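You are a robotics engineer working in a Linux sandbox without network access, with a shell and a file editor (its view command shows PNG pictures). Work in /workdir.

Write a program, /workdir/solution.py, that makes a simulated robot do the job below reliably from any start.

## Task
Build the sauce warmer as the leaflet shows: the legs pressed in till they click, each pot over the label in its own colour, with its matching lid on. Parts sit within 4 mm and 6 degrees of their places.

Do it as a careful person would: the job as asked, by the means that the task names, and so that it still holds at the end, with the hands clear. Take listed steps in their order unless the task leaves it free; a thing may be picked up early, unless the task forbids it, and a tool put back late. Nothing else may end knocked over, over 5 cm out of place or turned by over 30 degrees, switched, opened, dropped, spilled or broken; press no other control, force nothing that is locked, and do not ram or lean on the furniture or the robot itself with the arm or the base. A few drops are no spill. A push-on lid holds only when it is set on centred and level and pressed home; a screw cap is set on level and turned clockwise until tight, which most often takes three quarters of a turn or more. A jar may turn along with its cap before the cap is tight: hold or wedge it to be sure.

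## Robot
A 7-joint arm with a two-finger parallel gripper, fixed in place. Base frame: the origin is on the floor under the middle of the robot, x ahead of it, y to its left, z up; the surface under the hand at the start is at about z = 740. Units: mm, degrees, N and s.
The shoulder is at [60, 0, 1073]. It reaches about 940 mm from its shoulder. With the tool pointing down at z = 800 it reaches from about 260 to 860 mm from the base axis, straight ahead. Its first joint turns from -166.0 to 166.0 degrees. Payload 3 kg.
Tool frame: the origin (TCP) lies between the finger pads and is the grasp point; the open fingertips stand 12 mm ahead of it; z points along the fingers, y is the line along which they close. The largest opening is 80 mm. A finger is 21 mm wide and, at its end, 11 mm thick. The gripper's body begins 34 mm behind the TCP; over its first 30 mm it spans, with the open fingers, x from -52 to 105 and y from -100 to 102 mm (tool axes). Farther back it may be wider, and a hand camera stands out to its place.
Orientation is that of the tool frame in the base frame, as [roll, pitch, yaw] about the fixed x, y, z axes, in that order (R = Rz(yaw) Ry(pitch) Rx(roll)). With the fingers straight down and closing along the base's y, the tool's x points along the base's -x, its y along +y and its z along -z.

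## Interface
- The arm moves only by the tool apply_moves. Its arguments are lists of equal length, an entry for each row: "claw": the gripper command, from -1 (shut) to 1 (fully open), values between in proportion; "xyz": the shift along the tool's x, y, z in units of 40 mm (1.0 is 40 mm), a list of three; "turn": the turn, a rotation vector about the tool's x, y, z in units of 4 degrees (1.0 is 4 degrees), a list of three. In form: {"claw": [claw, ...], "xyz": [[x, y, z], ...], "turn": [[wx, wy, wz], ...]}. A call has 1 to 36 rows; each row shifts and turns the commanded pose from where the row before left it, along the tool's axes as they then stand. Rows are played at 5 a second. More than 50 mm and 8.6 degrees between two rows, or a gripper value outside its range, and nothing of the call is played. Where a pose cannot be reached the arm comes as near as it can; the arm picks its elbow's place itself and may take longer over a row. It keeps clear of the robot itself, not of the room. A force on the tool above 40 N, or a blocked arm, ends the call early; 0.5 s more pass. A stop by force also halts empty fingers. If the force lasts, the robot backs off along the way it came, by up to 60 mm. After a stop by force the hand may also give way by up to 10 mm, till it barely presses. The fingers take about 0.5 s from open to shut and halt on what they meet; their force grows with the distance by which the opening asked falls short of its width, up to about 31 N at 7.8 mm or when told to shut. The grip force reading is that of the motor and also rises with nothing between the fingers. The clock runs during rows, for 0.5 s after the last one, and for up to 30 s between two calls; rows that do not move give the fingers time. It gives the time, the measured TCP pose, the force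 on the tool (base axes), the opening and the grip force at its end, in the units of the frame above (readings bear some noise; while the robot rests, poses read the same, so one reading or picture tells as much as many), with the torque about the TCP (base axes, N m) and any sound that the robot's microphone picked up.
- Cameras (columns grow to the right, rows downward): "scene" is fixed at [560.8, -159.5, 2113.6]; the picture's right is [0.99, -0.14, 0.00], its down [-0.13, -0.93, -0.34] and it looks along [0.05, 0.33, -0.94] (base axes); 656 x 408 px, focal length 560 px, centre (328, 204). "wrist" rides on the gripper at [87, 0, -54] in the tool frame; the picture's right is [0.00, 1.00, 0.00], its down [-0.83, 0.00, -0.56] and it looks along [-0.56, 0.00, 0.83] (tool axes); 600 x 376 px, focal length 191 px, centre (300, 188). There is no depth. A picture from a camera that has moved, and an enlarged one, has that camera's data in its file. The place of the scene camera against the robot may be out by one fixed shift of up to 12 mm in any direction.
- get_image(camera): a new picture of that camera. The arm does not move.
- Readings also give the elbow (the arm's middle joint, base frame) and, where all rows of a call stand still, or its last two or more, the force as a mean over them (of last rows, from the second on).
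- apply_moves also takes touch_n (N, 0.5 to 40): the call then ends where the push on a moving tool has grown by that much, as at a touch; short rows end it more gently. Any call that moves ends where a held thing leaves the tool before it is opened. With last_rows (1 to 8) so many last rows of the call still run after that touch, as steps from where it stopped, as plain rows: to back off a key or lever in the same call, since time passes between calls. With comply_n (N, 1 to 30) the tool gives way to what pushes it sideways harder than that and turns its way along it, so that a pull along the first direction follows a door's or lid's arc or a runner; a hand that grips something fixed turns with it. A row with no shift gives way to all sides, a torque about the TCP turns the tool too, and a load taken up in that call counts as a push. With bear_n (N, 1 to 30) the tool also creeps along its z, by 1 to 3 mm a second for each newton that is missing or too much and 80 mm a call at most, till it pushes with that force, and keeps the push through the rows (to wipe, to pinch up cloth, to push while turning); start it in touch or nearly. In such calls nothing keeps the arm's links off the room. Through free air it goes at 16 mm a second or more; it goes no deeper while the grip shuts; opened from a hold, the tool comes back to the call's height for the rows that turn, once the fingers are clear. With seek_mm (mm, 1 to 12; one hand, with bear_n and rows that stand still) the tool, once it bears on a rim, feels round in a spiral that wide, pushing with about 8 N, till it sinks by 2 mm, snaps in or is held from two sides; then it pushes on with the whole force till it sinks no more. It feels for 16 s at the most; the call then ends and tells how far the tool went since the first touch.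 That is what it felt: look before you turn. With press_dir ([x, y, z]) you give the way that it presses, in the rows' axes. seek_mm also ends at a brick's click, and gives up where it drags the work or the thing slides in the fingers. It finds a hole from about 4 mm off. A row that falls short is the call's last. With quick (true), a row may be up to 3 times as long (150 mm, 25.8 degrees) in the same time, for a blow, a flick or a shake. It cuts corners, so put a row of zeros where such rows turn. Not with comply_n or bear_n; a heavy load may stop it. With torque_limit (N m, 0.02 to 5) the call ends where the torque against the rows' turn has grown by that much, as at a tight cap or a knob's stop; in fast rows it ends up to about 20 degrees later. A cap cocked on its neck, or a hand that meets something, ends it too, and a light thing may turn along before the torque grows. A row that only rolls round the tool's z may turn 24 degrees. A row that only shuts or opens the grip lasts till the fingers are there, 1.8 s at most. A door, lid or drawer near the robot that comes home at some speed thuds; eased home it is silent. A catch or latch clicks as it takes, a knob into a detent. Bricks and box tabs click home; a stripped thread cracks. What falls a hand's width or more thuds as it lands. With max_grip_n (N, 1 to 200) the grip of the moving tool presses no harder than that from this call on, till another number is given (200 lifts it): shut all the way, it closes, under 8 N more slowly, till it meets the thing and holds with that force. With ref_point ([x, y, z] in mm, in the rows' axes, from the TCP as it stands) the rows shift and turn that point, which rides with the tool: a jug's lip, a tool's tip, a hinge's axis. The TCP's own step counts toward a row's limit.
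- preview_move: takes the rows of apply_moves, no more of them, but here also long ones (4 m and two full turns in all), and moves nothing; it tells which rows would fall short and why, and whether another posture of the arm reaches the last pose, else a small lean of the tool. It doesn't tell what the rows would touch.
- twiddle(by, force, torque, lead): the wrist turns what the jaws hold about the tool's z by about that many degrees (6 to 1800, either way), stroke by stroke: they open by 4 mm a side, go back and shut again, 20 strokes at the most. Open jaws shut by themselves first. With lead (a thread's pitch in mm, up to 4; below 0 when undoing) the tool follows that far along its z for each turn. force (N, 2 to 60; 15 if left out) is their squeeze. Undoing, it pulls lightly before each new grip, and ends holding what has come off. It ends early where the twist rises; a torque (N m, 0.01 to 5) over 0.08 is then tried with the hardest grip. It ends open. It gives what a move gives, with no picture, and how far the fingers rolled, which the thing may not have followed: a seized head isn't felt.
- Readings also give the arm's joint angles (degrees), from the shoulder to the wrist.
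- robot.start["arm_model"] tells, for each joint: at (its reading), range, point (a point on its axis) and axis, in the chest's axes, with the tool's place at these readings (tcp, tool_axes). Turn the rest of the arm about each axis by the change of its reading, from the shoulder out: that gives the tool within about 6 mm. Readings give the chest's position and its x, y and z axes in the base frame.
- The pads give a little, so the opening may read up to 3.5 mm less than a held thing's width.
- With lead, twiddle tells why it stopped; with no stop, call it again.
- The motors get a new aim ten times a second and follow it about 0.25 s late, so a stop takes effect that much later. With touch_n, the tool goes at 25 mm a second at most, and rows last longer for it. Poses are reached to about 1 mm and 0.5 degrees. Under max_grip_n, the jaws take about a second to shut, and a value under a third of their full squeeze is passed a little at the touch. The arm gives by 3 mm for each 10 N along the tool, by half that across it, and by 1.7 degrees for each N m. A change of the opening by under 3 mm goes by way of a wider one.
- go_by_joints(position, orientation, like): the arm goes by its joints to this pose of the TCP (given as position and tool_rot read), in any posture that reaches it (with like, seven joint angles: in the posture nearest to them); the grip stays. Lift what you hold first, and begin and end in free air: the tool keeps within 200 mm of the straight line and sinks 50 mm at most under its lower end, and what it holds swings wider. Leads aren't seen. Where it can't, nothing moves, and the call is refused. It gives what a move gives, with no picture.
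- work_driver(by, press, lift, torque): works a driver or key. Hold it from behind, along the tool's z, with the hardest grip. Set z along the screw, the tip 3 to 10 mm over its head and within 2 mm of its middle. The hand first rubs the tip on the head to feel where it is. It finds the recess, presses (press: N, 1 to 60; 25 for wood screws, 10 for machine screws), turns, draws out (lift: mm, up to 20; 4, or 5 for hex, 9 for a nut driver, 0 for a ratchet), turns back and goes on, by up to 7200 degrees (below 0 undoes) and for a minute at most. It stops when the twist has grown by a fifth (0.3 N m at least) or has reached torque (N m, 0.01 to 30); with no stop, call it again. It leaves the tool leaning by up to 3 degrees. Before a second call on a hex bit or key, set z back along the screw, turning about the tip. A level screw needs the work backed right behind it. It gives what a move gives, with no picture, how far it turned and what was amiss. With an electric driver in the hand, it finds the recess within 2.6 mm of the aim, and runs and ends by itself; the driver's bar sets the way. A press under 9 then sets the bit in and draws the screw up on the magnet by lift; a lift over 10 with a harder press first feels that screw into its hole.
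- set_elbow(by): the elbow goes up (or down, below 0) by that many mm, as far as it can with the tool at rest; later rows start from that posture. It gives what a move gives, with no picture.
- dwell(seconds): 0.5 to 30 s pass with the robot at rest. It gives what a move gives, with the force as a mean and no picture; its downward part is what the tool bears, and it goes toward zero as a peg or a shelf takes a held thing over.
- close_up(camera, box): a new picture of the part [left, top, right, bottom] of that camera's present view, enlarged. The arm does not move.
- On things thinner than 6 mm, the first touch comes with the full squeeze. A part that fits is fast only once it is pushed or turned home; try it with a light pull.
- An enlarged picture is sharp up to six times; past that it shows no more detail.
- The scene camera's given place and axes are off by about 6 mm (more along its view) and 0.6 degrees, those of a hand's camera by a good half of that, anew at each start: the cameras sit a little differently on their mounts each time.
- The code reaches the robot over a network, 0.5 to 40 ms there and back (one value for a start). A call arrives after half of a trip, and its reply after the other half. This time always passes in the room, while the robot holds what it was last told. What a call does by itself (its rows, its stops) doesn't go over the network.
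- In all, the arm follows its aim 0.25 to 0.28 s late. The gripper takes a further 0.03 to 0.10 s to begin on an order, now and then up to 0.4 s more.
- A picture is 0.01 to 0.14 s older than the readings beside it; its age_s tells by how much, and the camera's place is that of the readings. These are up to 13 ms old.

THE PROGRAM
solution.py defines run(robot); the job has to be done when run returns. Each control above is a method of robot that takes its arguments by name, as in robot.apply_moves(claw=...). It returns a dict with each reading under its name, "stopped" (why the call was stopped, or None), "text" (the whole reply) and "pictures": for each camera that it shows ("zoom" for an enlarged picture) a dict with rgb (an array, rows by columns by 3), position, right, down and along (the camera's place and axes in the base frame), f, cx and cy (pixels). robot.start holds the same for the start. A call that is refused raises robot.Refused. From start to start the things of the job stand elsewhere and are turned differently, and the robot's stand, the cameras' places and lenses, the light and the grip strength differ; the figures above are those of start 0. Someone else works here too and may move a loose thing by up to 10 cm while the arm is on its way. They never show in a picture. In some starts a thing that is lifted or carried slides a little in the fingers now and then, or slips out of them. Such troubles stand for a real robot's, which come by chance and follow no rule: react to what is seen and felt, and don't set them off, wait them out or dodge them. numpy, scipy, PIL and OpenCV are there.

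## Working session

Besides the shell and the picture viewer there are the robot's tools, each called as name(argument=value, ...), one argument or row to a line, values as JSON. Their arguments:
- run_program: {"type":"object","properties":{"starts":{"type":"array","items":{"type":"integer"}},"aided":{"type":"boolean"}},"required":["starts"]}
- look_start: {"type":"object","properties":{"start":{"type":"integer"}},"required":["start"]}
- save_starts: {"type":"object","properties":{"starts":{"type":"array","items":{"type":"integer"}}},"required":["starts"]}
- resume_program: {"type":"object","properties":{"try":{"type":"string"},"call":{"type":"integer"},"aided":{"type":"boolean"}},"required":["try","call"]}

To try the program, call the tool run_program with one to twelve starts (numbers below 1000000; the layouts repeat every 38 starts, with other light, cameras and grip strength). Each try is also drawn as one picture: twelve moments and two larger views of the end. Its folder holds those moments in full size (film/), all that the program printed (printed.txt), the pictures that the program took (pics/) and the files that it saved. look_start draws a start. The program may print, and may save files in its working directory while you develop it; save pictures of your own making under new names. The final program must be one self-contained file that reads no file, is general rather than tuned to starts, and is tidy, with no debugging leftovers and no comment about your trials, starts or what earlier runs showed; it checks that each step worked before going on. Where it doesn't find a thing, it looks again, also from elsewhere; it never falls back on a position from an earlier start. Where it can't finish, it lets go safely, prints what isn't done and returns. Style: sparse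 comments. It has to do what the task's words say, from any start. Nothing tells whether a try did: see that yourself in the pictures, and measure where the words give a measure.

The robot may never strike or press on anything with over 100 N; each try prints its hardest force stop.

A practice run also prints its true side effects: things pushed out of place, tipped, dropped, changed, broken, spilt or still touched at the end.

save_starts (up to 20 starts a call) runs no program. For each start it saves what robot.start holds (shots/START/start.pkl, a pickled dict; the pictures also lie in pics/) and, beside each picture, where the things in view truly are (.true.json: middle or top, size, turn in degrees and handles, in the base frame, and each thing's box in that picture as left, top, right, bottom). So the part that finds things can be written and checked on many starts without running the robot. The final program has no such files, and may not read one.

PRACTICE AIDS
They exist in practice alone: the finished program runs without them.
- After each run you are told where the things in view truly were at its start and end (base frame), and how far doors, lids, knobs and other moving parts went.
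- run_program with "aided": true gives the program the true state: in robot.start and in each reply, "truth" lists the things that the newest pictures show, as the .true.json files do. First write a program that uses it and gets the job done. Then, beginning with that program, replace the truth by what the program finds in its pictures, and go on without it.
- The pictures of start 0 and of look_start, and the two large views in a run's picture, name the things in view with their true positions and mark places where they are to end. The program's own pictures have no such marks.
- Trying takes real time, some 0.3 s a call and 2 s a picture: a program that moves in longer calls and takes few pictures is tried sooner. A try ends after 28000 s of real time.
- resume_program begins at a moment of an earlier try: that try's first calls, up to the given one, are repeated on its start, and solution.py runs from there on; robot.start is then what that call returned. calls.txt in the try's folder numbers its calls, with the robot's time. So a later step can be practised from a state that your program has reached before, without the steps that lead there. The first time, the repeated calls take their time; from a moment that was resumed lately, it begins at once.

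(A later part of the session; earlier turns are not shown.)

```bash
cd /workdir && cat src/a_geometry.py src/b_views.py
```

```text
"""Builds the sauce warmer: tealights, legs, plate, pots, lids. Units: mm, degrees, N."""
from copy import copy
from dataclasses import dataclass
from itertools import permutations, product

import cv2
import numpy as np
from scipy.ndimage import gaussian_filter1d, map_coordinates
from scipy.optimize import least_squares, minimize
from scipy.spatial.transform import Rotation

TABLE = 740.0
TRAY_FLOOR, TRAY_RIM = TABLE + 4, TABLE + 14
BASE_TOP = TABLE + 22
SHOULDER = np.array([60.0, 0.0, 1073.0])
COLOURS = ("red", "black", "pink")

# Places on the base, from the middle of its top; the labels lie towards -y.
PITCH, ROW, LABEL_ROW = 82.2, 8.4, -49.8
CORNERS = [(x, y) for x in (-124.2, 124.2) for y in (-34.1, 34.1)]
LEG_SEAT, WELL_SEAT, PLATE_SEAT, POT_SEAT, LID_SEAT = -14.0, -6.0, 78.0, 45.0, 88.0


# ---------------------------------------------------------------- geometry

def pose(x=0.0, y=0.0, z=0.0, yaw=0.0):
    T = np.eye(4)
    c, s = np.cos(np.radians(yaw)), np.sin(np.radians(yaw))
    T[:2, :2] = [[c, -s], [s, c]]
    T[:3, 3] = x, y, z
    return T


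def twist(v):
    """Pose from a shift and a rotation vector."""
    T = np.eye(4)
    T[:3, :3] = Rotation.from_rotvec(v[3:], degrees=True).as_matrix()
    T[:3, 3] = v[:3]
    return T


def pitched(angle):
    return twist([0, 0, 0, 0, angle, 0])


def hand_pose(p, yaw, tilt=0.0):
    """Fingers down, leaning by tilt towards the camera's side, which faces yaw + 180."""
    return pose(*p, yaw) @ pitched(180.0 + tilt)


def inverse(T):
    return np.linalg.inv(T)


def apply(T, points):
    return np.asarray(points, float) @ T[:3, :3].T + T[:3, 3]


def shifted(T, x=0.0, y=0.0, z=0.0):
    return pose(x, y, z) @ T


def yaw_of(T):
    return np.degrees(np.arctan2(T[1, 0], T[0, 0]))


def lean_of(T):
    return np.degrees(np.arccos(np.clip(T[2, 2], -1, 1)))


def heading(T):
    """The way that a thing leans or lies, from its foot to its top."""
    return np.degrees(np.arctan2(T[1, 2], T[0, 2]))


def azimuth(p):
    return np.degrees(np.arctan2(p[1] - SHOULDER[1], p[0] - SHOULDER[0]))


def wrap(angle, low=-180.0):
    return (angle - low) % 360.0 + low


def apart(A, B):
    return np.hypot(*(A[:2, 3] - B[:2, 3]))


def unit(v):
    return v / np.maximum(np.linalg.norm(v, axis=-1, keepdims=True), 1e-9)


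def grid(*axes):
    return np.stack(np.meshgrid(*axes, indexing="ij"), -1).reshape(-1, len(axes)).astype(float)


# ---------------------------------------------------------------- pictures

WOOD = np.array([170.0, 128.0, 90.0])


def ramp(x, low, high):
    return np.clip((x - low) / (high - low), 0, 1)


def colour_classes(rgb):
    """Soft colour classes of white-balanced pixels."""
    r, g, b = np.moveaxis(np.log(rgb + 8.0), -1, 0)
    u, v, light = r - g, b - g, rgb.mean(-1)
    neutral = ramp(abs(u), 0.24, 0.15) * ramp(abs(v), 0.28, 0.18)
    green = ramp(u, -0.02, -0.09) * ramp(u, -0.6, -0.45) * ramp(v, 0.03, -0.05) * ramp(v, -0.5, -0.38)
    warm = ramp(u, 0.38, 0.55)
    return {
        "wood": ramp(abs(u - 0.29), 0.2, 0.12) * ramp(v, -0.14, -0.22) * ramp(light, 35, 60),
        "green": green,
        "red": ramp(u, 0.55, 0.8) * ramp(v, 0.08, -0.02),
        "pink": warm * ramp(v, 0.02, 0.12),
        "black": ramp(light, 85, 45) * ramp(abs(u - 0.05), 0.3, 0.2) * ramp(v, -0.16, -0.06) * (1 - green),
        "slate": ramp(light, 140, 100) * ramp(abs(u), 0.2, 0.1) * ramp(v, -0.1, -0.02),
        "pale": ramp(light, 90, 140) * neutral * (1 - green),
    }


class Eye:
    """What is learnt about the wrist camera: its true seat on the hand and its colour gains."""

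    def __init__(self):
        self.mount = np.zeros(6)
        self.gain = np.ones(3)

    def balance(self, views):
        rgb = np.concatenate([v.raw[v.free][::7] for v in views]) + 1.0
        u, v = np.log(rgb[:, 0] / rgb[:, 1]), np.log(rgb[:, 2] / rgb[:, 1])
        wood = (u > 0.08) & (u < 0.6) & (v < -0.12) & (v > -0.75) & (u - v > 0.4) & (rgb.mean(1) > 45)
        if wood.sum() > 200:
            self.gain = WOOD / np.median(rgb[wood], 0)


class View:
    def __init__(self, picture, eye, tool, gap):
        self.eye, self.tool = eye, tool
        self.raw = np.asarray(picture["rgb"], np.float32)[..., :3]
        self.f, self.centre = picture["f"], np.array([picture["cx"], picture["cy"]])
        self.given = np.eye(4)
        self.given[:3] = np.column_stack([picture[k] for k in ("right", "down", "along", "position")])
        self.free = np.ones(self.raw.shape[:2], bool)
        self.hide_hand(gap)
        self.known = None

    def camera(self, mount=None):
        return self.given @ twist(self.eye.mount if mount is None else mount)

    def project(self, points, mount=None):
        q = apply(inverse(self.camera(mount)), points)
        return self.centre + self.f * q[..., :2] / np.maximum(q[..., 2:], 1.0)

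    def hide(self, points):
        """Leaves out what lies behind the hull of these points."""
        uv = np.clip(self.project(points), -2e4, 2e4).astype(np.int32)
        self.free = cv2.fillConvexPoly(self.free.astype(np.uint8), cv2.convexHull(uv), 0) > 0

    def hide_hand(self, gap):
        m = 1.5 if self.eye.mount.any() else 4.0
        self.hide(apply(self.tool, grid((-32, 32 + m), (-104, 104), (-60, -34 + m))))
        for side in (-1, 1):
            def section(inner, outer, z):
                return grid((-10.5 - m, 10.5 + m), side * (gap / 2 + np.array([inner - m, outer + m])), (z,))
            self.hide(apply(self.tool, np.vstack([section(0, 11, 12 + m), section(0, 11, -8)])))
            self.hide(apply(self.tool, np.vstack([section(0, 11, -8), section(8, 27, -34)])))

    def without(self, hulls):
        view = copy(self)
        for points in hulls:
            view.hide(points)
        return view

    def vivid(self):
        """The view with its colours raised and its shading played down."""
        view, level = copy(self), np.log(self.raw * self.eye.gain + 8)
        light = level.mean(-1, keepdims=True)
        view.raw = ((100 + 300 * (level - light) + 40 * (light - 4.5)) / self.eye.gain).astype(np.float32)
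        return view

    def sample(self, image, uv):
        uv = (uv - 0.5).astype(np.float32)
        return cv2.remap(image, uv[..., 0], uv[..., 1], cv2.INTER_LINEAR)

    def sees(self, uv):
        return self.sample(self.free.astype(np.float32), uv) > 0.99

    def classes(self):
        if self.known is None:
            self.known = colour_classes(cv2.GaussianBlur(self.raw, (0, 0), 0.7) * self.eye.gain.astype(np.float32))
        return self.known

    def compare(self, earlier):
        """Adds the class "new": what an earlier picture from the same place didn't show, table and trays apart."""
        marks = grid((-100, 100), (-100, 100), (TABLE,)) + self.tool[:3, 3] * (1, 1, 0)
        warp = cv2.getPerspectiveTransform(*(v.project(marks).astype(np.float32) for v in (earlier, self)))
        now, then = (cv2.GaussianBlur(rgb, (0, 0), 0.7) for rgb in
                     (self.raw, cv2.warpPerspective(earlier.raw, warp, self.free.shape[::-1], borderMode=cv2.BORDER_REPLICATE)))
        then *= np.median((now[self.free] + 1) / (then[self.free] + 1), 0)
        change = np.maximum(now - cv2.dilate(then, None), cv2.erode(then, None) - now).max(-1) / (0.1 * then.mean(-1) + 5)
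        known = self.classes()
        known["new"] = (ramp(change, 0.4, 1.4) * (1 - known["green"]) * (1 - 0.7 * known["wood"])).astype(np.float32)

    def share(self, colour, points):
        """How much of these points has that colour; None if they aren't in view."""
        uv = self.project(points)[None]
        seen = self.sees(uv)
        return float(self.sample(self.classes()[colour], uv)[seen].mean()) if seen.mean() > 0.4 else None


def patch(half_x, half_y, x=0.0, y=0.0):
    return grid(np.linspace(-half_x, half_x, int(half_x) + 1) + x, np.linspace(-half_y, half_y, int(half_y) + 1) + y)


def frame(half_x, half_y, width):
    p = patch(half_x + width, half_y + width)
    return p[(abs(p[:, 0]) >= half_x) | (abs(p[:, 1]) >= half_y)]


def annulus(inner, outer, x=0.0):
    p = patch(outer, outer)
    r = np.hypot(*p.T)
    return p[(r >= inner) & (r <= outer)] + (x, 0)


class Chart:
    """The views' colour classes, merged on level planes."""

    def __init__(self, views, centre, radius, cell):
        self.views, self.cell = views, cell
        self.origin = np.asarray(centre[:2], float) - radius
        steps = np.arange(0, 2 * radius + 1, cell)
        self.xy = np.stack(np.meshgrid(steps, steps), -1) + self.origin
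        self.warps, self.layers = {}, {}

    def layer(self, colour, z):
        if z not in self.warps:
            points = np.dstack([self.xy, np.full(self.xy.shape[:2], z)])
            self.warps[z] = []
            for view in self.views:
                uv, ray = view.project(points), points - view.camera()[:3, 3]
                weight = view.sees(uv) * ray[..., 2] ** 2 / (ray ** 2).sum(-1)
                self.warps[z].append((uv, (weight ** 1.5).astype(np.float32)))
        if (colour, z) not in self.layers:
            total = sum(w * v.sample(sum(v.classes()[c] for c in colour.split("+")), uv)
                        for v, (uv, w) in zip(self.views, self.warps[z]))
            self.layers[colour, z] = total / (sum(w for _, w in self.warps[z]) + 0.01)
        return self.layers[colour, z]

    def response(self, template, yaw):
        total = 0
        for colour, z, points, weight in template:
            cells = np.rint(points @ pose(yaw=yaw)[:2, :2].T / self.cell).astype(int)
            n = abs(cells).max()
            kernel = np.zeros((2 * n + 1, 2 * n + 1), np.float32)
            np.add.at(kernel, (cells[:, 1] + n, cells[:, 0] + n), weight / len(cells))
            total = total + cv2.filter2D(self.layer(colour, z), -1, kernel, borderType=cv2.BORDER_CONSTANT)
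        return total

    def score(self, template, x, y, yaw):
        total = 0.0
        for colour, z, points, weight in template:
            cells = (points @ pose(yaw=yaw)[:2, :2].T + (x, y) - self.origin) / self.cell
            total += weight * map_coordinates(self.layer(colour, z), cells.T[::-1], order=1).mean()
        return total

    def find(self, template, yaws=(0.0,), allowed=True):
        """Best place of a template, a list of (colour, height, points, weight), and its score."""
        best = (-np.inf,)
        for yaw in yaws:
            response = np.where(allowed, self.response(template, yaw), -9.0)
            at = np.unravel_index(response.argmax(), response.shape)
            best = max(best, (response[at], *self.xy[at], yaw))
        if best[0] < 0:
            return pose(*best[1:3], 0, best[3]), 0.0
        start = np.array(best[1:])
        result = minimize(lambda v: -self.score(template, *v), start, method="Nelder-Mead", options={
            "initial_simplex": np.vstack([start, start + np.diag([self.cell, self.cell, 2.0])]),
            "xatol": 0.2, "fatol": 1e-3, "maxfev": 120})
        return pose(*result.x[:2], 0, result.x[2] if len(yaws) > 1 else yaws[0]), -result.fun

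    def beyond(self, poses, distance):
        mask = np.ones(self.xy.shape[:2], bool)
        for T in poses:
            mask &= np.hypot(*np.moveaxis(self.xy - T[:2, 3], -1, 0)) > distance
        return mask


def plate_template(z):
    holes = np.vstack([annulus(0, 20, k * PITCH) for k in (-1, 0, 1)])
    sheet = patch(132, 42)
    sheet = sheet[np.hypot((sheet[:, 0] + PITCH / 2) % PITCH - PITCH / 2, sheet[:, 1]) > 29]
    return [("pale", z, sheet, 0.5), ("green+wood", z, sheet, -0.5),
            ("green+wood", z, holes, 0.25), ("green+wood", z, frame(139, 49, 8), 0.25)]


BASE_TEMPLATE = [("slate", BASE_TOP, patch(140, 46, y=13), 0.6), ("slate", BASE_TOP, frame(156, 75, 10), -0.5),
                 ("red+pink", BASE_TOP, patch(118, 7, y=LABEL_ROW), 1.0)]
TRAY_TEMPLATE = [("green", TRAY_RIM - 2, frame(106, 146, 12), 1.0), ("green", TRAY_RIM - 2, frame(122, 162, 12), -1.0)]
RACK_TEMPLATE = [("wood", TABLE + 26, patch(104, 10), 0.6), ("green", TABLE + 26, patch(104, 10), -0.4),
                 ("green", TABLE + 26, frame(112, 16, 8), 0.4)]
LEAFLET_TEMPLATE = [("pale", TABLE, patch(204, 7, y=10), 1.0), ("pale", TABLE, patch(230, 7, y=-10), -0.6),
                    ("pale", TABLE, np.vstack([patch(9, 6, x, 6) for x in (-226, 226)]), -0.6)]


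def part_template(kind, colour, floor):
    if kind == "plate":
        return plate_template(floor + 5)
    if kind == "tealight":
        return [("pale", floor + 16, annulus(0, 16), 1.0), ("pale", floor + 16, annulus(22, 28), -1.0)]
    if kind == "lid":
        z = floor + 10
        own = [(colour, z, annulus(0, 24), 0.7), (colour, z, annulus(32, 38), -0.7)]
    else:
        z = floor + 48
        own = [(colour, z, annulus(23, 28), 1.0), (colour, z, annulus(33, 39), -0.7), (colour, z, annulus(0, 18), -0.3)]
    return own + [("green+wood", z, annulus(0, 25), -0.3), ("green+wood", z, annulus(33, 39), 0.3)]


def fallen_template(kind, colour, floor):
    if kind == "leg":
        sides = np.vstack([patch(46, 3, y=y) for y in (-16, 16)])
        return [("new", floor + 7, patch(46, 3), 1.0), ("new", floor + 7, sides, -0.7)]
    if kind == "plate":
        return plate_template(floor + 12)
    z, r = {"tealight": (floor + 14, 13), "pot": (floor + 30, 22), "lid": (floor + 12, 18)}[kind]
    return [(c, z, points, weight) for c in ("new", colour or "pale")
            for points, weight in ((annulus(0, r), 0.5), (annulus(r + 16, r + 22), -0.3))]
```

```bash
cd /workdir && cat src/c_edges.py src/e_arm.py
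```

```text
# ---------------------------------------------------------------- edge fitting
# An outline has a row for each edge point: place, tangent, outward direction, the sign of the step in
# brightness going outward (0: any), the side it shows on (1: near, -1: far, 0: all), and its rounding.
FLANK = 2

def rows(places, tangents, normals, step, side, rounding=0.0):
    n = len(places)
    columns = [np.broadcast_to(c, (n, 3)) for c in (places, tangents, normals)]
    return np.hstack(columns + [np.tile((step, side, rounding), (n, 1))])


def circle(r, z, x=0.0, y=0.0, step=0, side=0, rounding=0.0, n=40):
    a = np.linspace(0, 2 * np.pi, n, endpoint=False)
    out = np.column_stack([np.cos(a), np.sin(a), 0 * a])
    return rows((x, y, z) + r * out, np.cross((0, 0, 1), out), out, step, side, rounding)


def flanks(r, low, high, n=14, taper=0.0):
    """The two silhouette lines of an upright cylinder or cone; facing() puts them where an eye sees them."""
    places = np.linspace((r, 0, low), (r - taper * (high - low), 0, high), n)
    return np.vstack([rows(places, (-taper, 0, 1), (0, s, 0), 0, FLANK) for s in (-1, 1)])


def rim(r, z, face, n=32):
    """The edge of a cylinder's top (face 1) or bottom (face -1), for a view from any side."""
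    near = circle(r, z, side=1, n=n)
    return np.vstack([near, rows(near[:, :3], near[:, 3:6], (0, 0, face), 0, 1)])


def facing(outline, eye):
    """The part of an outline that shows from there."""
    outline = outline.copy()
    flank = outline[:, 10] == FLANK
    r, side = outline[flank, 0], outline[flank, 7]
    angle = np.arctan2(eye[1], eye[0]) + side * np.arccos(np.minimum(r / np.hypot(*eye[:2]), 1))
    outline[flank, 6:8] = np.column_stack([np.cos(angle), np.sin(angle)])
    outline[flank, :2] = outline[flank, 6:8] * r[:, None]
    outline[flank, 3:5] = outline[flank, 6:8] * outline[flank, 3:4]
    return outline[flank | (((eye - outline[:, :3]) * outline[:, 6:9]).sum(1) * outline[:, 10] >= 0)]


def rectangle(half_x, half_y, z, x=0.0, y=0.0, step=0, side=0, spacing=5.0):
    parts = []
    for out, depth, half in (((1, 0, 0), half_x, half_y), ((0, 1, 0), half_y, half_x)):
        along = np.linspace(-0.85, 0.85, max(5, int(2 * half / spacing)))[:, None] * half
        for normal in (np.array(out), -np.array(out)):
            tangent = np.cross((0, 0, 1), normal)
            parts.append(rows((x, y, z) + normal * depth + along * tangent, tangent, normal, step, side))
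    return np.vstack(parts)


def base_outline(holes=range(4), wells=range(3)):
    parts = [rectangle(145, 63.5, 0, step=1, side=-1, spacing=9)]
    parts += [rectangle(39.5, 10.25, 0, k * PITCH, LABEL_ROW, step=-1) for k in (-1, 0, 1)]
    parts += [circle(6.25, 0, CORNERS[k][0], CORNERS[k][1] + ROW, step=1, n=32) for k in holes]
    parts += [circle(20, 0, (k - 1) * PITCH, ROW, step=1) for k in wells]
    return np.vstack(parts)


def plate_outline(holes=range(3), pins=True):
    parts = [rectangle(135, 45, 5, spacing=6)] + [circle(26, 5, (k - 1) * PITCH, n=48) for k in holes]
    return np.vstack(parts + [circle(4.25, 5, x, y, n=12) for x, y in CORNERS if pins])


RACK_PLACES = (-90.0, -30.0, 30.0, 90.0)
RACK_OUTLINE = np.vstack([rectangle(110, 13, 0, side=-1)] + [circle(7, 0, x, step=1, n=24) for x in RACK_PLACES])
LEG_TOP = np.vstack([circle(5.9, 91.3, step=-1, side=1), flanks(3.6, 94, 98.5, 2), flanks(3.3, 100.2, 103, 4, 0.5),
                     circle(1.3, 104, side=-1, n=12)])
OUTLINES = {
    "tealight": circle(18.55, 16, n=60),
    "pot": np.vstack([circle(22, 50, n=60), circle(28.4, 48.9, side=-1, rounding=0.5), circle(29, 39, side=1),
                      circle(24.9, 4.6, side=1)]),
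    "lid": np.vstack([circle(26.9, 10.4, side=-1, n=60), circle(26.8, 7.1, side=1, n=60), circle(6.3, 30.5, n=20),
                      circle(7.9, 28.8, side=-1, n=20)]),
    "leg": np.vstack([LEG_TOP, flanks(6, 22, 84, 10)]),
    "plate": plate_outline(),
}
ALL_ROUND = {
    "tealight": np.vstack([rim(18.55, 16, 1), rim(18.5, 0.2, -1), flanks(18.5, 2, 14, 6)]),
    "pot": np.vstack([rim(28.6, 49, 1), rim(22, 50, 1)[32:], circle(29, 39, side=1), rim(24.6, 0.5, -1), flanks(25, 5, 34, 10),
                      flanks(29, 40, 47, 4)]),
    "lid": np.vstack([rim(26.9, 10.2, 1), rim(26.8, 7.1, -1), rim(7.5, 29.5, 1, 12), rim(21, 0.3, -1)[32:]]),
    "leg": np.vstack([flanks(6, 3, 89, 24), flanks(3.6, 93, 98.5, 9), flanks(3.3, 100.2, 103, 5, 0.5), rim(5.6, 0, -1, 16),
                      rim(5.8, 91.6, 1, 16)]),
    "plate": OUTLINES["plate"],
}


class Scan:
    """Edge strength across each visible point of an outline in one view, over +-width mm."""

    def __init__(self, view, outline, T, width, mount=None):
        self.view = view
        camera = view.camera(mount)
        outline = facing(outline, apply(inverse(T), camera[:3, 3]))
        at = lambda d: view.project(apply(T, outline[:, :3] + d), mount)
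        uv = at(0)
        normal = unit(at(0.1 * outline[:, 3:6]) - uv) @ [[0, 1], [-1, 0]]
        normal *= np.sign(((at(0.1 * outline[:, 6:9]) - uv) * normal).sum(1))[:, None]
        mm = np.maximum(apply(inverse(camera) @ T, outline[:, :3])[:, 2], 1.0) / view.f
        typical = np.median(mm)
        self.step = max(typical / 2, width / 40)
        blur = max(0.9 * typical, 0.25, width / 12)
        reach, margin = int(max(width, 1.5 * typical) / self.step) + 1, int(2 * blur / self.step) + 1
        offsets = np.arange(-reach - margin, reach + margin + 1) * self.step
        path = uv[:, None] + normal[:, None] * ((offsets + outline[:, 11:]) / mm[:, None])[..., None]
        seen = view.sees(path)
        keep = seen[:, reach + margin]
        colour = view.sample(view.raw, path) * view.eye.gain
        slope = gaussian_filter1d(colour, blur / self.step, axis=1, order=1) * (2.5 * blur / self.step)
        strength = np.where(outline[:, 9:10] == 0, np.sqrt((slope ** 2).mean(-1)), slope.mean(-1) * outline[:, 9:10])
        strength /= np.sqrt(colour.mean((1, 2)) + 20)[:, None]
        clear = cv2.erode(seen.astype(np.uint8), np.ones((1, 2 * margin + 1), np.uint8))
        self.strength = np.maximum(strength * clear, 0)[keep, margin:-margin]
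        self.offsets = offsets[margin:-margin]
        self.points, self.uv, self.across = outline[keep, :3], uv[keep], (normal * mm[:, None])[keep]
        self.pixel = typical

    def moved(self, T, mount):
        return ((self.view.project(apply(T, self.points), mount) - self.uv) * self.across).sum(1)

    def edges(self):
        """Offset and weight of the likeliest edge at each point."""
        s = self.strength
        peaks = (s[:, 1:-1] >= s[:, :-2]) & (s[:, 1:-1] > s[:, 2:])
        nearness = 1 - 0.6 * (self.offsets[1:-1] / self.offsets[-1]) ** 2
        k = (s[:, 1:-1] * peaks * nearness).argmax(1)
        i = np.arange(len(s))
        a, b, c = s[i, k], s[i, k + 1], s[i, k + 2]
        offset = self.offsets[k + 1] + self.step * np.clip(0.5 * (a - c) / (a - 2 * b + c - 1e-9), -1, 1)
        return offset, peaks[i, k] * ramp(b, 0.25, 1.2)

    def votes(self, shifts):
        k = np.clip(np.rint((shifts - self.offsets[0]) / self.step).astype(int), -1, len(self.offsets))
        return np.pad(np.tanh(self.strength / 1.5), ((0, 0), (0, 1)))[np.arange(len(k))[:, None], k].sum(0)


def fit(views, outline, start, spread, search=0.0, widths=(3.0, 2.0, 1.2, 1.0), calibrate=False):
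    """Moves an outline onto the views' edges; returns its pose and the share of it that was found.

    spread is the doubt in each of the six freedoms of start (0: fixed). With search, shifts up to
    that size, and turns in proportion, are tried first. With calibrate, the camera's seat on the hand is fitted as well.
    """
    if not views:
        return start, 0.0
    eye = views[0].eye
    spread = np.r_[spread, (3, 3, 3, 0.5, 0.5, 0.5) if calibrate else np.zeros(6)]
    free = np.flatnonzero(spread)
    x = np.r_[np.zeros(6), eye.mount]

    def linearise(width):
        scans = [Scan(v, outline, start @ twist(x[:6]), width, x[6:]) for v in views]
        scans = [s for s in scans if len(s.points) > 3]
        if not scans:
            return scans, None
        nudged = [x + 0.02 * np.eye(12)[k] for k in free]
        return scans, [np.column_stack([s.moved(start @ twist(n[:6]), n[6:]) / 0.02 for n in nudged]) for s in scans]

    if search:
        box = spread * search / spread[:3].max()
        scans, slopes = linearise(1.2 * search + 0.7 * np.radians(box[3:6].max()) * abs(outline[:, :3]).max())
        dice, best = np.random.default_rng(0), np.zeros((1, len(free)))
        for scale in (1.0, 0.3, 0.2, 0.1, 0.05) if scans else ():
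            trials = np.repeat(best, 200 * len(free) ** 2 // len(best), 0)
            trials = np.clip(trials + scale * box[free] * dice.uniform(-1, 1, trials.shape), -box[free], box[free])
            best = trials[np.argsort(-sum(s.votes(J @ trials.T) for s, J in zip(scans, slopes)))[:40]]
        x[free] += best[0]
    found = 0.0
    for width in widths:
        scans, slopes = linearise(width)
        if not scans:
            return start, 0.0
        offset, weight = (np.concatenate(c) for c in zip(*(s.edges() for s in scans)))
        pixel = np.concatenate([np.full(len(s.points), s.pixel) for s in scans])
        J, change, prior = np.vstack(slopes), np.zeros(len(free)), 1 / spread[free] ** 2
        noise = np.hypot(0.15, 0.3 * pixel)
        for _ in range(6):
            w = 0.3 * weight / noise ** 2 / (1 + ((offset - J @ change) / np.maximum(noise, width / 4)) ** 2)
            change = np.linalg.solve(J.T * w @ J + np.diag(prior), J.T @ (w * offset) - prior * x[free])
        x[free] += change
        found = float(np.mean(weight * (abs(offset - J @ change) < 2.5 * noise)))
    if calibrate:
        eye.mount = x[6:]
    return start @ twist(x[:6]), found


def fit_about(pivot, views, outline, start, *args):
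    """Like fit, with the turns taken about a point of the outline's frame."""
    T, found = fit(views, outline - np.pad(pivot, (0, 9)), start @ pose(*pivot), *args)
    return T @ inverse(pose(*pivot)), found


LEVEL = np.array([5, 5, 0, 0, 0, 3.0])
STANDING = np.array([5, 5, 0, 0, 0, 0.0])
LEANING = np.array([0.8, 0.8, 0, 4, 4, 0])


# ---------------------------------------------------------------- the arm

class Setback(Exception):
    """A step that didn't work and may be tried again after a new look."""


class Arm:
    def __init__(self, robot):
        self.robot, self.eye, self.clicks = robot, Eye(), 0
        self.read(robot.start)
        self.aim, self.claw = self.tool.copy(), 1.0
        picture = robot.start["pictures"]["wrist"]
        self.size = np.array(np.shape(picture["rgb"])[1::-1])
        self.lens = View(picture, self.eye, self.tool, self.gap)

    def read(self, reply):
        self.tool = pose(*reply["position"])
        self.tool[:3, :3] = Rotation.from_euler("xyz", reply["tool_rot"], degrees=True).as_matrix()
        self.gap = reply["finger_gap"]
        self.clicks += "snap" in str(reply.get("heard"))

    def play(self, poses, **options):
        """Runs through the poses; returns why it ended early, or None."""
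        for first in range(0, len(poses), 36):
            chunk = poses[first:first + 36]
            steps = [inverse(A) @ B for A, B in zip([self.aim] + chunk, chunk)]
            try:
                reply = self.robot.apply_moves(
                    claw=[self.claw] * len(steps), xyz=[(s[:3, 3] / 40).tolist() for s in steps],
                    turn=[(Rotation.from_matrix(s[:3, :3]).as_rotvec(degrees=True) / 4).tolist() for s in steps], **options)
            except self.robot.Refused as refusal:
                return f"refused: {refusal}"
            self.read(reply)
            self.aim = chunk[-1]
            missed = np.linalg.norm(self.aim[:3, 3] - self.tool[:3, 3]) > 15 or turn_between(self.aim, self.tool) > 5
            if reply["stopped"] or missed:
                self.aim = self.tool.copy()
                return reply["stopped"] or "the pose wasn't reached"
        return None

    def move(self, corners, step=40.0, rest=0, **options):
        poses = [T for A, B in zip([self.aim] + corners, corners) if not np.allclose(A, B) for T in path(A, B, step)]
        stop = self.play(poses + [corners[-1]] * rest, **options)
        if stop:
            raise Setback(f"a move ended early ({stop})")

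    def rise(self, height, step=20.0, rest=0):
        self.move([shifted(self.aim, z=height)], step, rest)

    def open_to(self, gap, force=200):
        self.claw = float(np.clip(gap / 40 - 1, -1, 1))
        self.play([self.aim] * (3 if force > 30 else 7), max_grip_n=force)

    def settle(self, goal, within=0.6, step=10.0):
        """Goes to a pose and takes out what the arm misses it by."""
        for gain in (0.7, 0.5, 0.4):
            self.move([goal], step, 1)
            self.aim = between(self.aim, self.tool, gain)
            if apart(goal, self.tool) < within and abs(goal[2, 3] - self.tool[2, 3]) < 1.2 and turn_between(goal, self.tool) < 0.7:
                break

    def lower(self, depth, touch, step):
        """Goes straight down; returns whether it touched something on the way."""
        return self.play(path(self.aim, shifted(self.aim, z=-depth), step), touch_n=touch) is not None

    def look(self, points=None, margin=0.0, past_fingers=False):
        """A wrist picture, enlarged on these points if there are any."""
        if points is None:
            picture = self.robot.get_image(camera="wrist")["pictures"]["wrist"]
        else:
            corners = (np.reshape(points, (-1, 1, 3)) + grid(*[(-margin, margin)] * 3)).reshape(-1, 3)
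            uv = np.clip(self.lens.project(apply(self.lens.tool @ inverse(self.tool), corners)), 0, self.size)
            half = np.clip((np.ptp(uv, axis=0) / self.size).max(), 1 / 6, 0.98) * self.size / 2
            middle = np.clip((uv.min(0) + uv.max(0)) / 2, half, self.size - half)
            box = [int(v) for v in np.r_[middle - half, middle + half]]
            picture = self.robot.close_up(camera="wrist", box=box)["pictures"]["zoom"]
        return View(picture, self.eye, self.tool, 80 if past_fingers else self.gap)
```

```bash
cd /workdir && cat src/d_planner.py
```

```text
# ---------------------------------------------------------------- clearance and reach
# A solid is a row: x, y, yaw, half length, half width, rounding, height of its top, slope of its lean towards y.

def solid(T, half_x, half_y, top, x=0.0, y=0.0, rounding=0.0, lean=0.0):
    return (*apply(T, (x, y, 0))[:2], yaw_of(T), half_x, half_y, rounding, top, lean)


def post(T, radius, top, x=0.0, y=0.0):
    return solid(T, 0, 0, top, x, y, radius)


def distance(points, solid):
    """From points to a solid's side, seen from above."""
    x, y, yaw, half_x, half_y, rounding, _, lean = solid
    c, s, dx, dy = np.cos(np.radians(yaw)), np.sin(np.radians(yaw)), points[..., 0] - x, points[..., 1] - y
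    along = abs(c * dx + s * dy) - half_x
    across = (abs(c * dy - s * dx - lean * (points[..., 2] - TABLE)) - half_y) / np.hypot(1, lean)
    return np.hypot(np.maximum(along, 0), np.maximum(across, 0)) + np.minimum(np.maximum(along, across), 0) - rounding


def beads(points, radius):
    return np.column_stack([points, np.full(len(points), radius)])


def shell(xs, ys, zs, radius):
    """Beads lining a box from the inside."""
    p = grid(*(np.linspace(a + radius, b - radius, int(np.ceil((b - a - 2 * radius) / (1.5 * radius))) + 1)
               for a, b in (xs, ys, zs)))
    return beads(p[((p == p.min(0)) | (p == p.max(0))).any(1)], radius)


HAND = np.vstack([
    shell((-35, 38), (-100, 102), (-52, -34), 8), shell((-52, 50), (-100, 102), (-90, -42), 14),
    shell((-52, 50), (-100, 102), (-130, -80), 22), shell((78, 114), (-16, 16), (-85, -49), 7),
    beads(np.linspace((30, 0, -97), (90, 0, -72), 5), 15), beads([(0, 0, -150), (0, 0, -175)], 46),
    beads([(0, 0, -220)], 54)])
FOREARM = np.array([(0, 0, 58), (80, 0, 55), (80, 80, 45), (45, 160, 55), (0, 240, 62)])
SIGHT = beads(np.linspace((80, 0, -50), (30, 0, -14), 5), 8)
FINGER = np.vstack([shell((-10.5, 10.5), (0, 11), (-8, 12), 2), shell((-10.5, 10.5), (2, 19), (-21, -8), 4),
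                    shell((-10.5, 10.5), (6, 27), (-34, -21), 4)])


def wrist_of(T):
    """For one pose or many: the wrist's centre, its distance from the shoulder, the last joint's angle."""
    x, y, z, p = np.moveaxis(T[..., :3, :], -1, 0)
    out = p - 207 * z - SHOULDER
    out = unit(out - (out * z).sum(-1, keepdims=True) * z)
    centre = p - 207 * z - 88 * out
    roll = np.degrees(np.arctan2((out * y).sum(-1), -(out * x).sum(-1)))
    return centre, np.linalg.norm(centre - SHOULDER, axis=-1), wrap(roll, -225.0)


def forearm_beads(poses):
    """Wrist and forearm with the elbow up, fanned out round the tool's axis because the arm picks its own elbow."""
    z, p = poses[:, :3, 2], poses[:, :3, 3]
    side = axle = unit(np.cross((0, 0, 1), p - SHOULDER))
    for _ in range(4):
        line = p - 207 * z - 88 * np.cross(z, axle) - SHOULDER
        stretch, line = np.linalg.norm(line, axis=1, keepdims=True), unit(line)
        dip = np.arccos(np.minimum((stretch ** 2 + 393 ** 2 - 327 ** 2) / (2 * 393 * stretch), 1)) + 0.21
        forearm = line * np.cos(dip) - unit((0, 0, 1) - line[:, 2:] * line) * np.sin(dip)
        axle = np.cross(z, forearm)
        axle = unit(axle * np.sign((axle * side).sum(1, keepdims=True)) + 0.03 * side)
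    points = []
    for fan in np.radians((-25, 0, 25)):
        turned = axle * np.cos(fan) + np.cross(z, axle) * np.sin(fan)
        centre = p - 207 * z - 88 * np.cross(z, turned)
        points += [centre + across * turned - back * forearm for across, back, _ in FOREARM]
    return np.stack(points, 1), np.tile(FOREARM[:, 2], 3)


def strain(T):
    """0 for an easy pose, growing towards the arm's limits, infinite beyond them."""
    _, stretch, roll = wrist_of(T)
    radius = np.linalg.norm(T[..., :2, 3] - SHOULDER[:2], axis=-1)
    reached = (stretch > 230) & (stretch < 714) & (abs(roll + 45) < 151) & (radius > 235)
    return np.where(reached, 2.5 * ramp(stretch, 690, 714) + ramp(abs(roll + 45), 120, 150), np.inf)


def clearance(poses, gap, solids, load=None):
    """Room between the solids and the hand with its load at each pose. Heights, being surer, count threefold."""
    finger = FINGER + (0, gap / 2, 0, 0)
    body = np.vstack([HAND, finger, finger * (1, -1, 1, 1)] + ([] if load is None else [load]))
    points, radii = forearm_beads(poses)
    points = np.hstack([body[:, :3] @ poses[:, :3, :3].transpose(0, 2, 1) + poses[:, None, :3, 3], points])
    radii = np.r_[body[:, 3], radii]
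    low = points[..., 2] - radii
    room, lowest = np.minimum(low[:, :len(HAND)].min(1) - TRAY_FLOOR - 3, 30.0), low.min(0)
    middle = points.mean(0)
    reach = radii + 30 + 1.2 * np.linalg.norm(points - middle, axis=-1).max(0)
    for thing in solids:
        near = (lowest < thing[6] + 10) & (distance(middle, thing) < reach)
        if near.any():
            level = distance(points[:, near], thing) - radii[near]
            room = np.minimum(room, np.maximum(level, 3 * (low[:, near] - thing[6])).min(1))
    return room


def crowding(room):
    return np.where(room < -1.0, np.inf, 12 * np.exp(-np.maximum(room, -1) / 3.0))


def between(A, B, share):
    """A pose on the way from A to B that turns the hand the way its last joint allows."""
    def split(T):
        yaw = np.degrees(np.arctan2(-T[0, 1], T[1, 1]))
        rest = Rotation.from_matrix((inverse(hand_pose((0, 0, 0), yaw)) @ T)[:3, :3]).as_rotvec(degrees=True)
        roll = wrist_of(T)[2]
        near = azimuth(A[:3, 3]) + wrap(azimuth(T[:3, 3]) - azimuth(A[:3, 3])) - roll
        return np.r_[T[:3, 3], near + wrap(yaw - near), rest]

    v = split(A) * (1 - share) + split(B) * share
    return hand_pose(v[:3], v[3]) @ twist(np.r_[0, 0, 0, v[4:]])


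def path(A, B, step):
    turn = sum(turn_between(between(A, B, k / 4), between(A, B, (k + 1) / 4)) for k in range(4))
    n = int(max(np.linalg.norm(A[:3, 3] - B[:3, 3]) / step, turn / 8)) + 1
    return [between(A, B, (k + 1) / n) for k in range(n)]


def turn_between(A, B):
    return np.degrees(np.arccos(np.clip((np.trace(A[:3, :3].T @ B[:3, :3]) - 1) / 2, -1, 1)))


def route(A, B, gap, solids, load=None):
    """Poses along a clear way from A to B, straight or bowed to one side. A load is carried as low as can be."""
    line = np.array([A] + path(A, B, 30))
    if load is not None:
        line[:, 2, 3] = min(A[2, 3], B[2, 3])
    side = unit(np.cross((0, 0, 1), B[:3, 3] - A[:3, 3]))
    swell = abs(np.sin(np.linspace(0, np.pi, len(line))))[:, None] ** 0.7
    steps = abs(np.subtract.outer(*[np.arange(len(line))] * 2))
    best = (np.inf, [shifted(T, z=max(1060 - T[2, 3], 0)) for T in (A, B)])
    for bow in (0, 50, -50, 100, -100, 170, -170):
        if 0.2 * abs(bow) >= best[0]:
            break
        poses, needed = line.copy(), np.full(len(line), np.inf)
        poses[:, :3, 3] += bow * swell * side
        for lift in (0, 10, 20, 35, 50, 70, 90, 115, 145, 180, 230, 290):
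            blocked = np.flatnonzero(np.isinf(needed))
            if len(blocked):
                needed[blocked[clearance(shifted(poses[blocked], z=lift), gap, solids, load) > 15]] = lift
        if np.isfinite(needed).all():
            lifts = (needed - 45 * np.maximum(steps - 1, 0)).max(1)
            poses[:, 2, 3] += lifts
            for end, T in ((0, A), (-1, B)):
                poses[:, 2, 3] = np.maximum(poses[:, 2, 3], T[2, 3] - 45 * np.maximum(steps[end] - 1, 0))
            stretch = wrist_of(poses)[1]
            if stretch.max() < 715 and stretch.min() > 220:
                best = min(best, (lifts.mean() + 0.2 * abs(bow), list(poses)), key=lambda b: b[0])
    return best[1] + [B]


# ---------------------------------------------------------------- parts and grips

@dataclass(frozen=True)
class Kind:
    tiers: tuple        # radius and top of each section
    tips: tuple         # heights on the part at which the fingertips may stand, best first
    width: float
    openings: tuple
    middle: float
    rests: tuple        # lean and height of the middle for each way that it can lie
    doubt: tuple        # how loosely such a pose is known
    hinges: tuple       # for standing it up: heights of the grip at first and at last, width there, the hand's turn


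KINDS = {
    "tealight": Kind(((18.5, 16),), (8.5, 10.6), 36.4, (52, 45), 8, ((90, 18.5),), (4, 4, 4, 5, 5, 0), ((9, 9, 37, 60),)),
    "leg": Kind(((6, 104),), (66,), 11.3, (28,), 52, ((90, 6), (85, 10), (95, 10), (80, 15), (100, 15)), (0.7, 3, 5, 2, 1, 0),
                ((88, 84, 12, 0), (76, 72, 12, 0))),
    "plate": Kind((), (-10,), 29.8, (44,), 2.5, (), (5, 5, 6, 4, 3, 3), ()),
    "pot": Kind(((29, 50),), (39.5,), 56.0, (76, 68), 25, ((82, 27),), (4, 4, 4, 5, 5, 0), ((44, 43, 58, 0),)),
    "lid": Kind(((27, 12), (8, 30)), (14.5,), 14.7, (34,), 15, ((45, 17), (136, 15)), (4, 4, 4, 5, 5, 0), ((8.5, 8, 54, 60),)),
}


@dataclass(eq=False)
class Part:
    kind: str
    colour: str
    T: np.ndarray = None
    seat: int = None
    floor: float = TABLE
    misses: int = 0
    bad_grips: tuple = ()

    @property
    def name(self):
        return f"{self.colour} {self.kind}".strip()

    @property
    def fallen(self):
        return lean_of(self.T) > 50

    def solids(self):
        if self.kind == "plate":
            return [solid(self.T, 135, 45, apply(self.T, grid((-135, 135), (-45, 45), (5,)))[:, 2].max())]
        along, slope = pose(*self.T[:3, 3], heading(self.T)), np.hypot(*self.T[:2, 2])
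        return [solid(along, top * slope / 2, 0, self.T[2, 3] + max(top * self.T[2, 2], 0) + r * slope, top * slope / 2, 0, r)
                for r, top in KINDS[self.kind].tiers]

    def hull(self, T):
        if self.kind == "plate":
            return apply(T, grid((-137, 137), (-47, 47), (-2, 7)))
        return apply(T, np.vstack([circle(r + 2, z, n=12)[:, :3] for r, top in KINDS[self.kind].tiers for z in (0, top)]))

    def beads(self, held):
        if self.kind == "plate":
            body = shell((-138, 138), (-48, 48), (-8, 12), 10)
        else:
            r = KINDS[self.kind].tiers[0][0]
            body = shell((-r, r), (-r, r), (-8, 4), 6) * (0.85, 0.85, 1, 1)
        return np.column_stack([apply(held, body[:, :3]), body[:, 3]])


@dataclass(eq=False)
class Grip:
    local: np.ndarray   # the tool in the part's frame
    width: float
    opening: float
    cost: float
    tool: np.ndarray = None
    swing: np.ndarray = None


def tip_drop(tilt):
    return 12 * np.cos(np.radians(tilt)) + 10.5 * abs(np.sin(np.radians(tilt)))


def grips_for(kind):
    spec = KINDS[kind]
    for tilt in (0, 8, 15, 22, 30, 37, 44, -8, -15, -22, -30):
        drop = tip_drop(tilt)
        cost = abs(tilt) / (12 if tilt > 0 else 6) * (2 if kind in ("leg", "plate") else 1)
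        if kind == "plate":
            for side, yaw in grid((-1, 1), (0, 180)):
                yield Grip(hand_pose((side * PITCH / 2, 0, spec.tips[0] + drop), yaw + 90, tilt), 29.8, 44, cost)
                yield Grip(hand_pose((0, side * 35.5, spec.tips[0] + drop), yaw, tilt), 18.7, 34, cost + 3)
            continue
        for i, tip in enumerate(spec.tips):
            for j, opening in enumerate(spec.openings):
                yield Grip(hand_pose((0, 0, tip + drop), 0, tilt), spec.width, opening, cost + 2 * i + j)


def turns_of(kind, turning=True):
    if kind == "plate":
        return (0, 180) if turning else (0,)
    return np.arange(0, 360, 5.0)


def likeness(poses, failed):
    return sum(8.0 * ((abs(poses - T) * (1, 1, 1, 0.02)).max((-1, -2)) < 0.3) for T in failed)


def best_pose(place, local, turns, gap, solids, roll=0.0, extra=None, avoid=()):
    """Cheapest tool pose that has local at place, of these turns about the vertical, and its cost."""
    poses = np.array([place @ pose(yaw=turn) @ local for turn in turns])
    cost = strain(poses) + abs(wrist_of(poses)[2] - roll) / 150
    cost += likeness(poses, avoid)
    reached = np.isfinite(cost)
    if reached.any():
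        cost[reached] += crowding(clearance(poses[reached], gap, solids, extra))
    return cost.min(), poses[cost.argmin()]


def plan_swing(part, solids):
    """Best path for a hand that stands a fallen part up about the lower edge of its foot."""
    spec, lean, best = KINDS[part.kind], lean_of(part.T), (np.inf, None)
    radius = spec.tiers[0][0]
    edge = apply(pose(*part.T[:3, 3], heading(part.T)) @ pitched(lean), (radius, 0, 0))
    for (n, (first, last, width, turn)), tilt, flip in product(enumerate(spec.hinges), (0, 15, -15, 30, -30), (0, 180)):
        swing = []
        for share in np.linspace(0, 1, 19):
            frame = pose(*edge[:2], edge[2] + share * (part.floor - edge[2]), heading(part.T)) @ pitched(lean * (1 - share))
            hinge = apply(frame, (-radius, 0, first + (last - first) * share))
            pitch = tilt + turn * (0.5 - share)
            swing.append(pose(*hinge + (0, 0, tip_drop(pitch) - 5), heading(part.T)) @ pitched(pitch) @ hand_pose((0, 0, 0), flip))
        swing = np.array(swing)
        cost = 2 * n + abs(tilt) / 8 + strain(swing).max() + likeness(swing[0], part.bad_grips)
        if cost < best[0]:
            cost += crowding(min(clearance(swing[:1], width + 12, solids)[0], clearance(swing, width, solids).min()))
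            best = min(best, (cost, Grip(None, width, width + 12, cost, swing[0], swing)), key=lambda o: o[0])
    return best


def plan_grip(part, seat, solids):
    """Best grip that can both take the part where it lies and, if seat is given, put it there."""
    if part.fallen:
        return plan_swing(part, solids)
    best = (np.inf, None)
    for grip in sorted(grips_for(part.kind), key=lambda g: g.cost):
        if grip.cost >= best[0]:
            break
        cost, grip.tool = best_pose(part.T, grip.local, turns_of(part.kind, False), grip.opening, solids,
                                    extra=SIGHT, avoid=part.bad_grips)
        if seat is not None and cost + grip.cost < best[0]:
            cost += best_pose(seat, grip.local, turns_of(part.kind), grip.width + 10, solids, wrist_of(grip.tool)[2])[0]
        best = min(best, (cost + grip.cost, grip), key=lambda o: o[0])
    return best


class World:
    def __init__(self):
        self.base = self.rack = self.leaflet = None
        self.trays, self.labels = [], COLOURS
        self.parts = [Part(kind, "") for kind in ["plate"] + ["leg"] * 4 + ["tealight"] * 3]
        self.parts += [Part(kind, colour) for kind in ("lid", "pot") for colour in COLOURS]

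    def every(self, kind, colour=None):
        return [p for p in self.parts if p.kind == kind and colour in (None, p.colour)]

    def seated(self, kind):
        return {p.seat: p for p in self.every(kind) if p.seat is not None}

    def floor(self, T):
        """Height of what lies under a place."""
        if (abs((inverse(self.base) @ T)[:2, 3]) < (145, 63.5)).all():
            return BASE_TOP + (PLATE_SEAT + 5) * (bool(self.seated("plate")) and T[2, 3] > BASE_TOP + 50)
        inside = any((abs((inverse(tray) @ T)[:2, 3]) < (116, 156)).all() for tray in self.trays)
        return TRAY_FLOOR if inside else TABLE

    def seat(self, kind, k, measured=True):
        x = (k - 1) * PITCH
        if kind == "leg":
            return self.base @ pose(CORNERS[k][0], CORNERS[k][1] + ROW, LEG_SEAT)
        if kind == "plate":
            return self.base @ pose(0, ROW, PLATE_SEAT)
        place = self.base @ pose(x, ROW, {"tealight": WELL_SEAT, "pot": POT_SEAT, "lid": LID_SEAT}[kind])
        if measured and kind == "pot" and self.seated("plate"):
            plate = self.seated("plate")[0].T
            place[:2, 3] = min((apply(plate, (s * x, 0, 0)) for s in (-1, 1)), key=lambda p: np.linalg.norm(p - place[:3, 3]))[:2]
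        if measured and kind == "lid" and k in self.seated("pot"):
            place[:2, 3] = self.seated("pot")[k].T[:2, 3]
        return place

    def loose(self, *kinds):
        return [p for p in self.parts if p.kind in kinds and p.seat is None and p.T is not None]

    def lost(self, *kinds):
        return [p for p in self.parts if p.kind in kinds and p.T is None]

    def move_warmer(self, change):
        self.base = change @ self.base
        for part in self.parts:
            if part.seat is not None:
                part.T = change @ part.T

    def solids(self, *without, finished=False):
        found = []
        if self.base is not None:
            found.append(solid(self.base, 145, 63.5, BASE_TOP))
        if self.rack is not None:
            found.append(solid(self.rack, 110, 13, self.rack[2, 3]))
        if self.leaflet is not None:
            found += [solid(self.leaflet, 212, 60, TABLE + 270, y=57, lean=0.5), solid(self.leaflet, 1500, 50, 2000, y=245)]
        for tray in self.trays:
            found += [solid(tray, 3, 160, TRAY_RIM, x=s * 117.5) for s in (-1, 1)]
            found += [solid(tray, 120, 3, TRAY_RIM, y=s * 157.5) for s in (-1, 1)]
        for part in self.parts:
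            if part not in without and part.T is not None:
                found += part.solids()
        if finished:
            found.append(solid(self.base, 135, 45, BASE_TOP + 90, y=ROW))
            found += [s for k in range(3) for kind in ("pot", "lid") for s in Part(kind, "", self.seat(kind, k, False)).solids()]
        return np.array(found).reshape(-1, 8)
```

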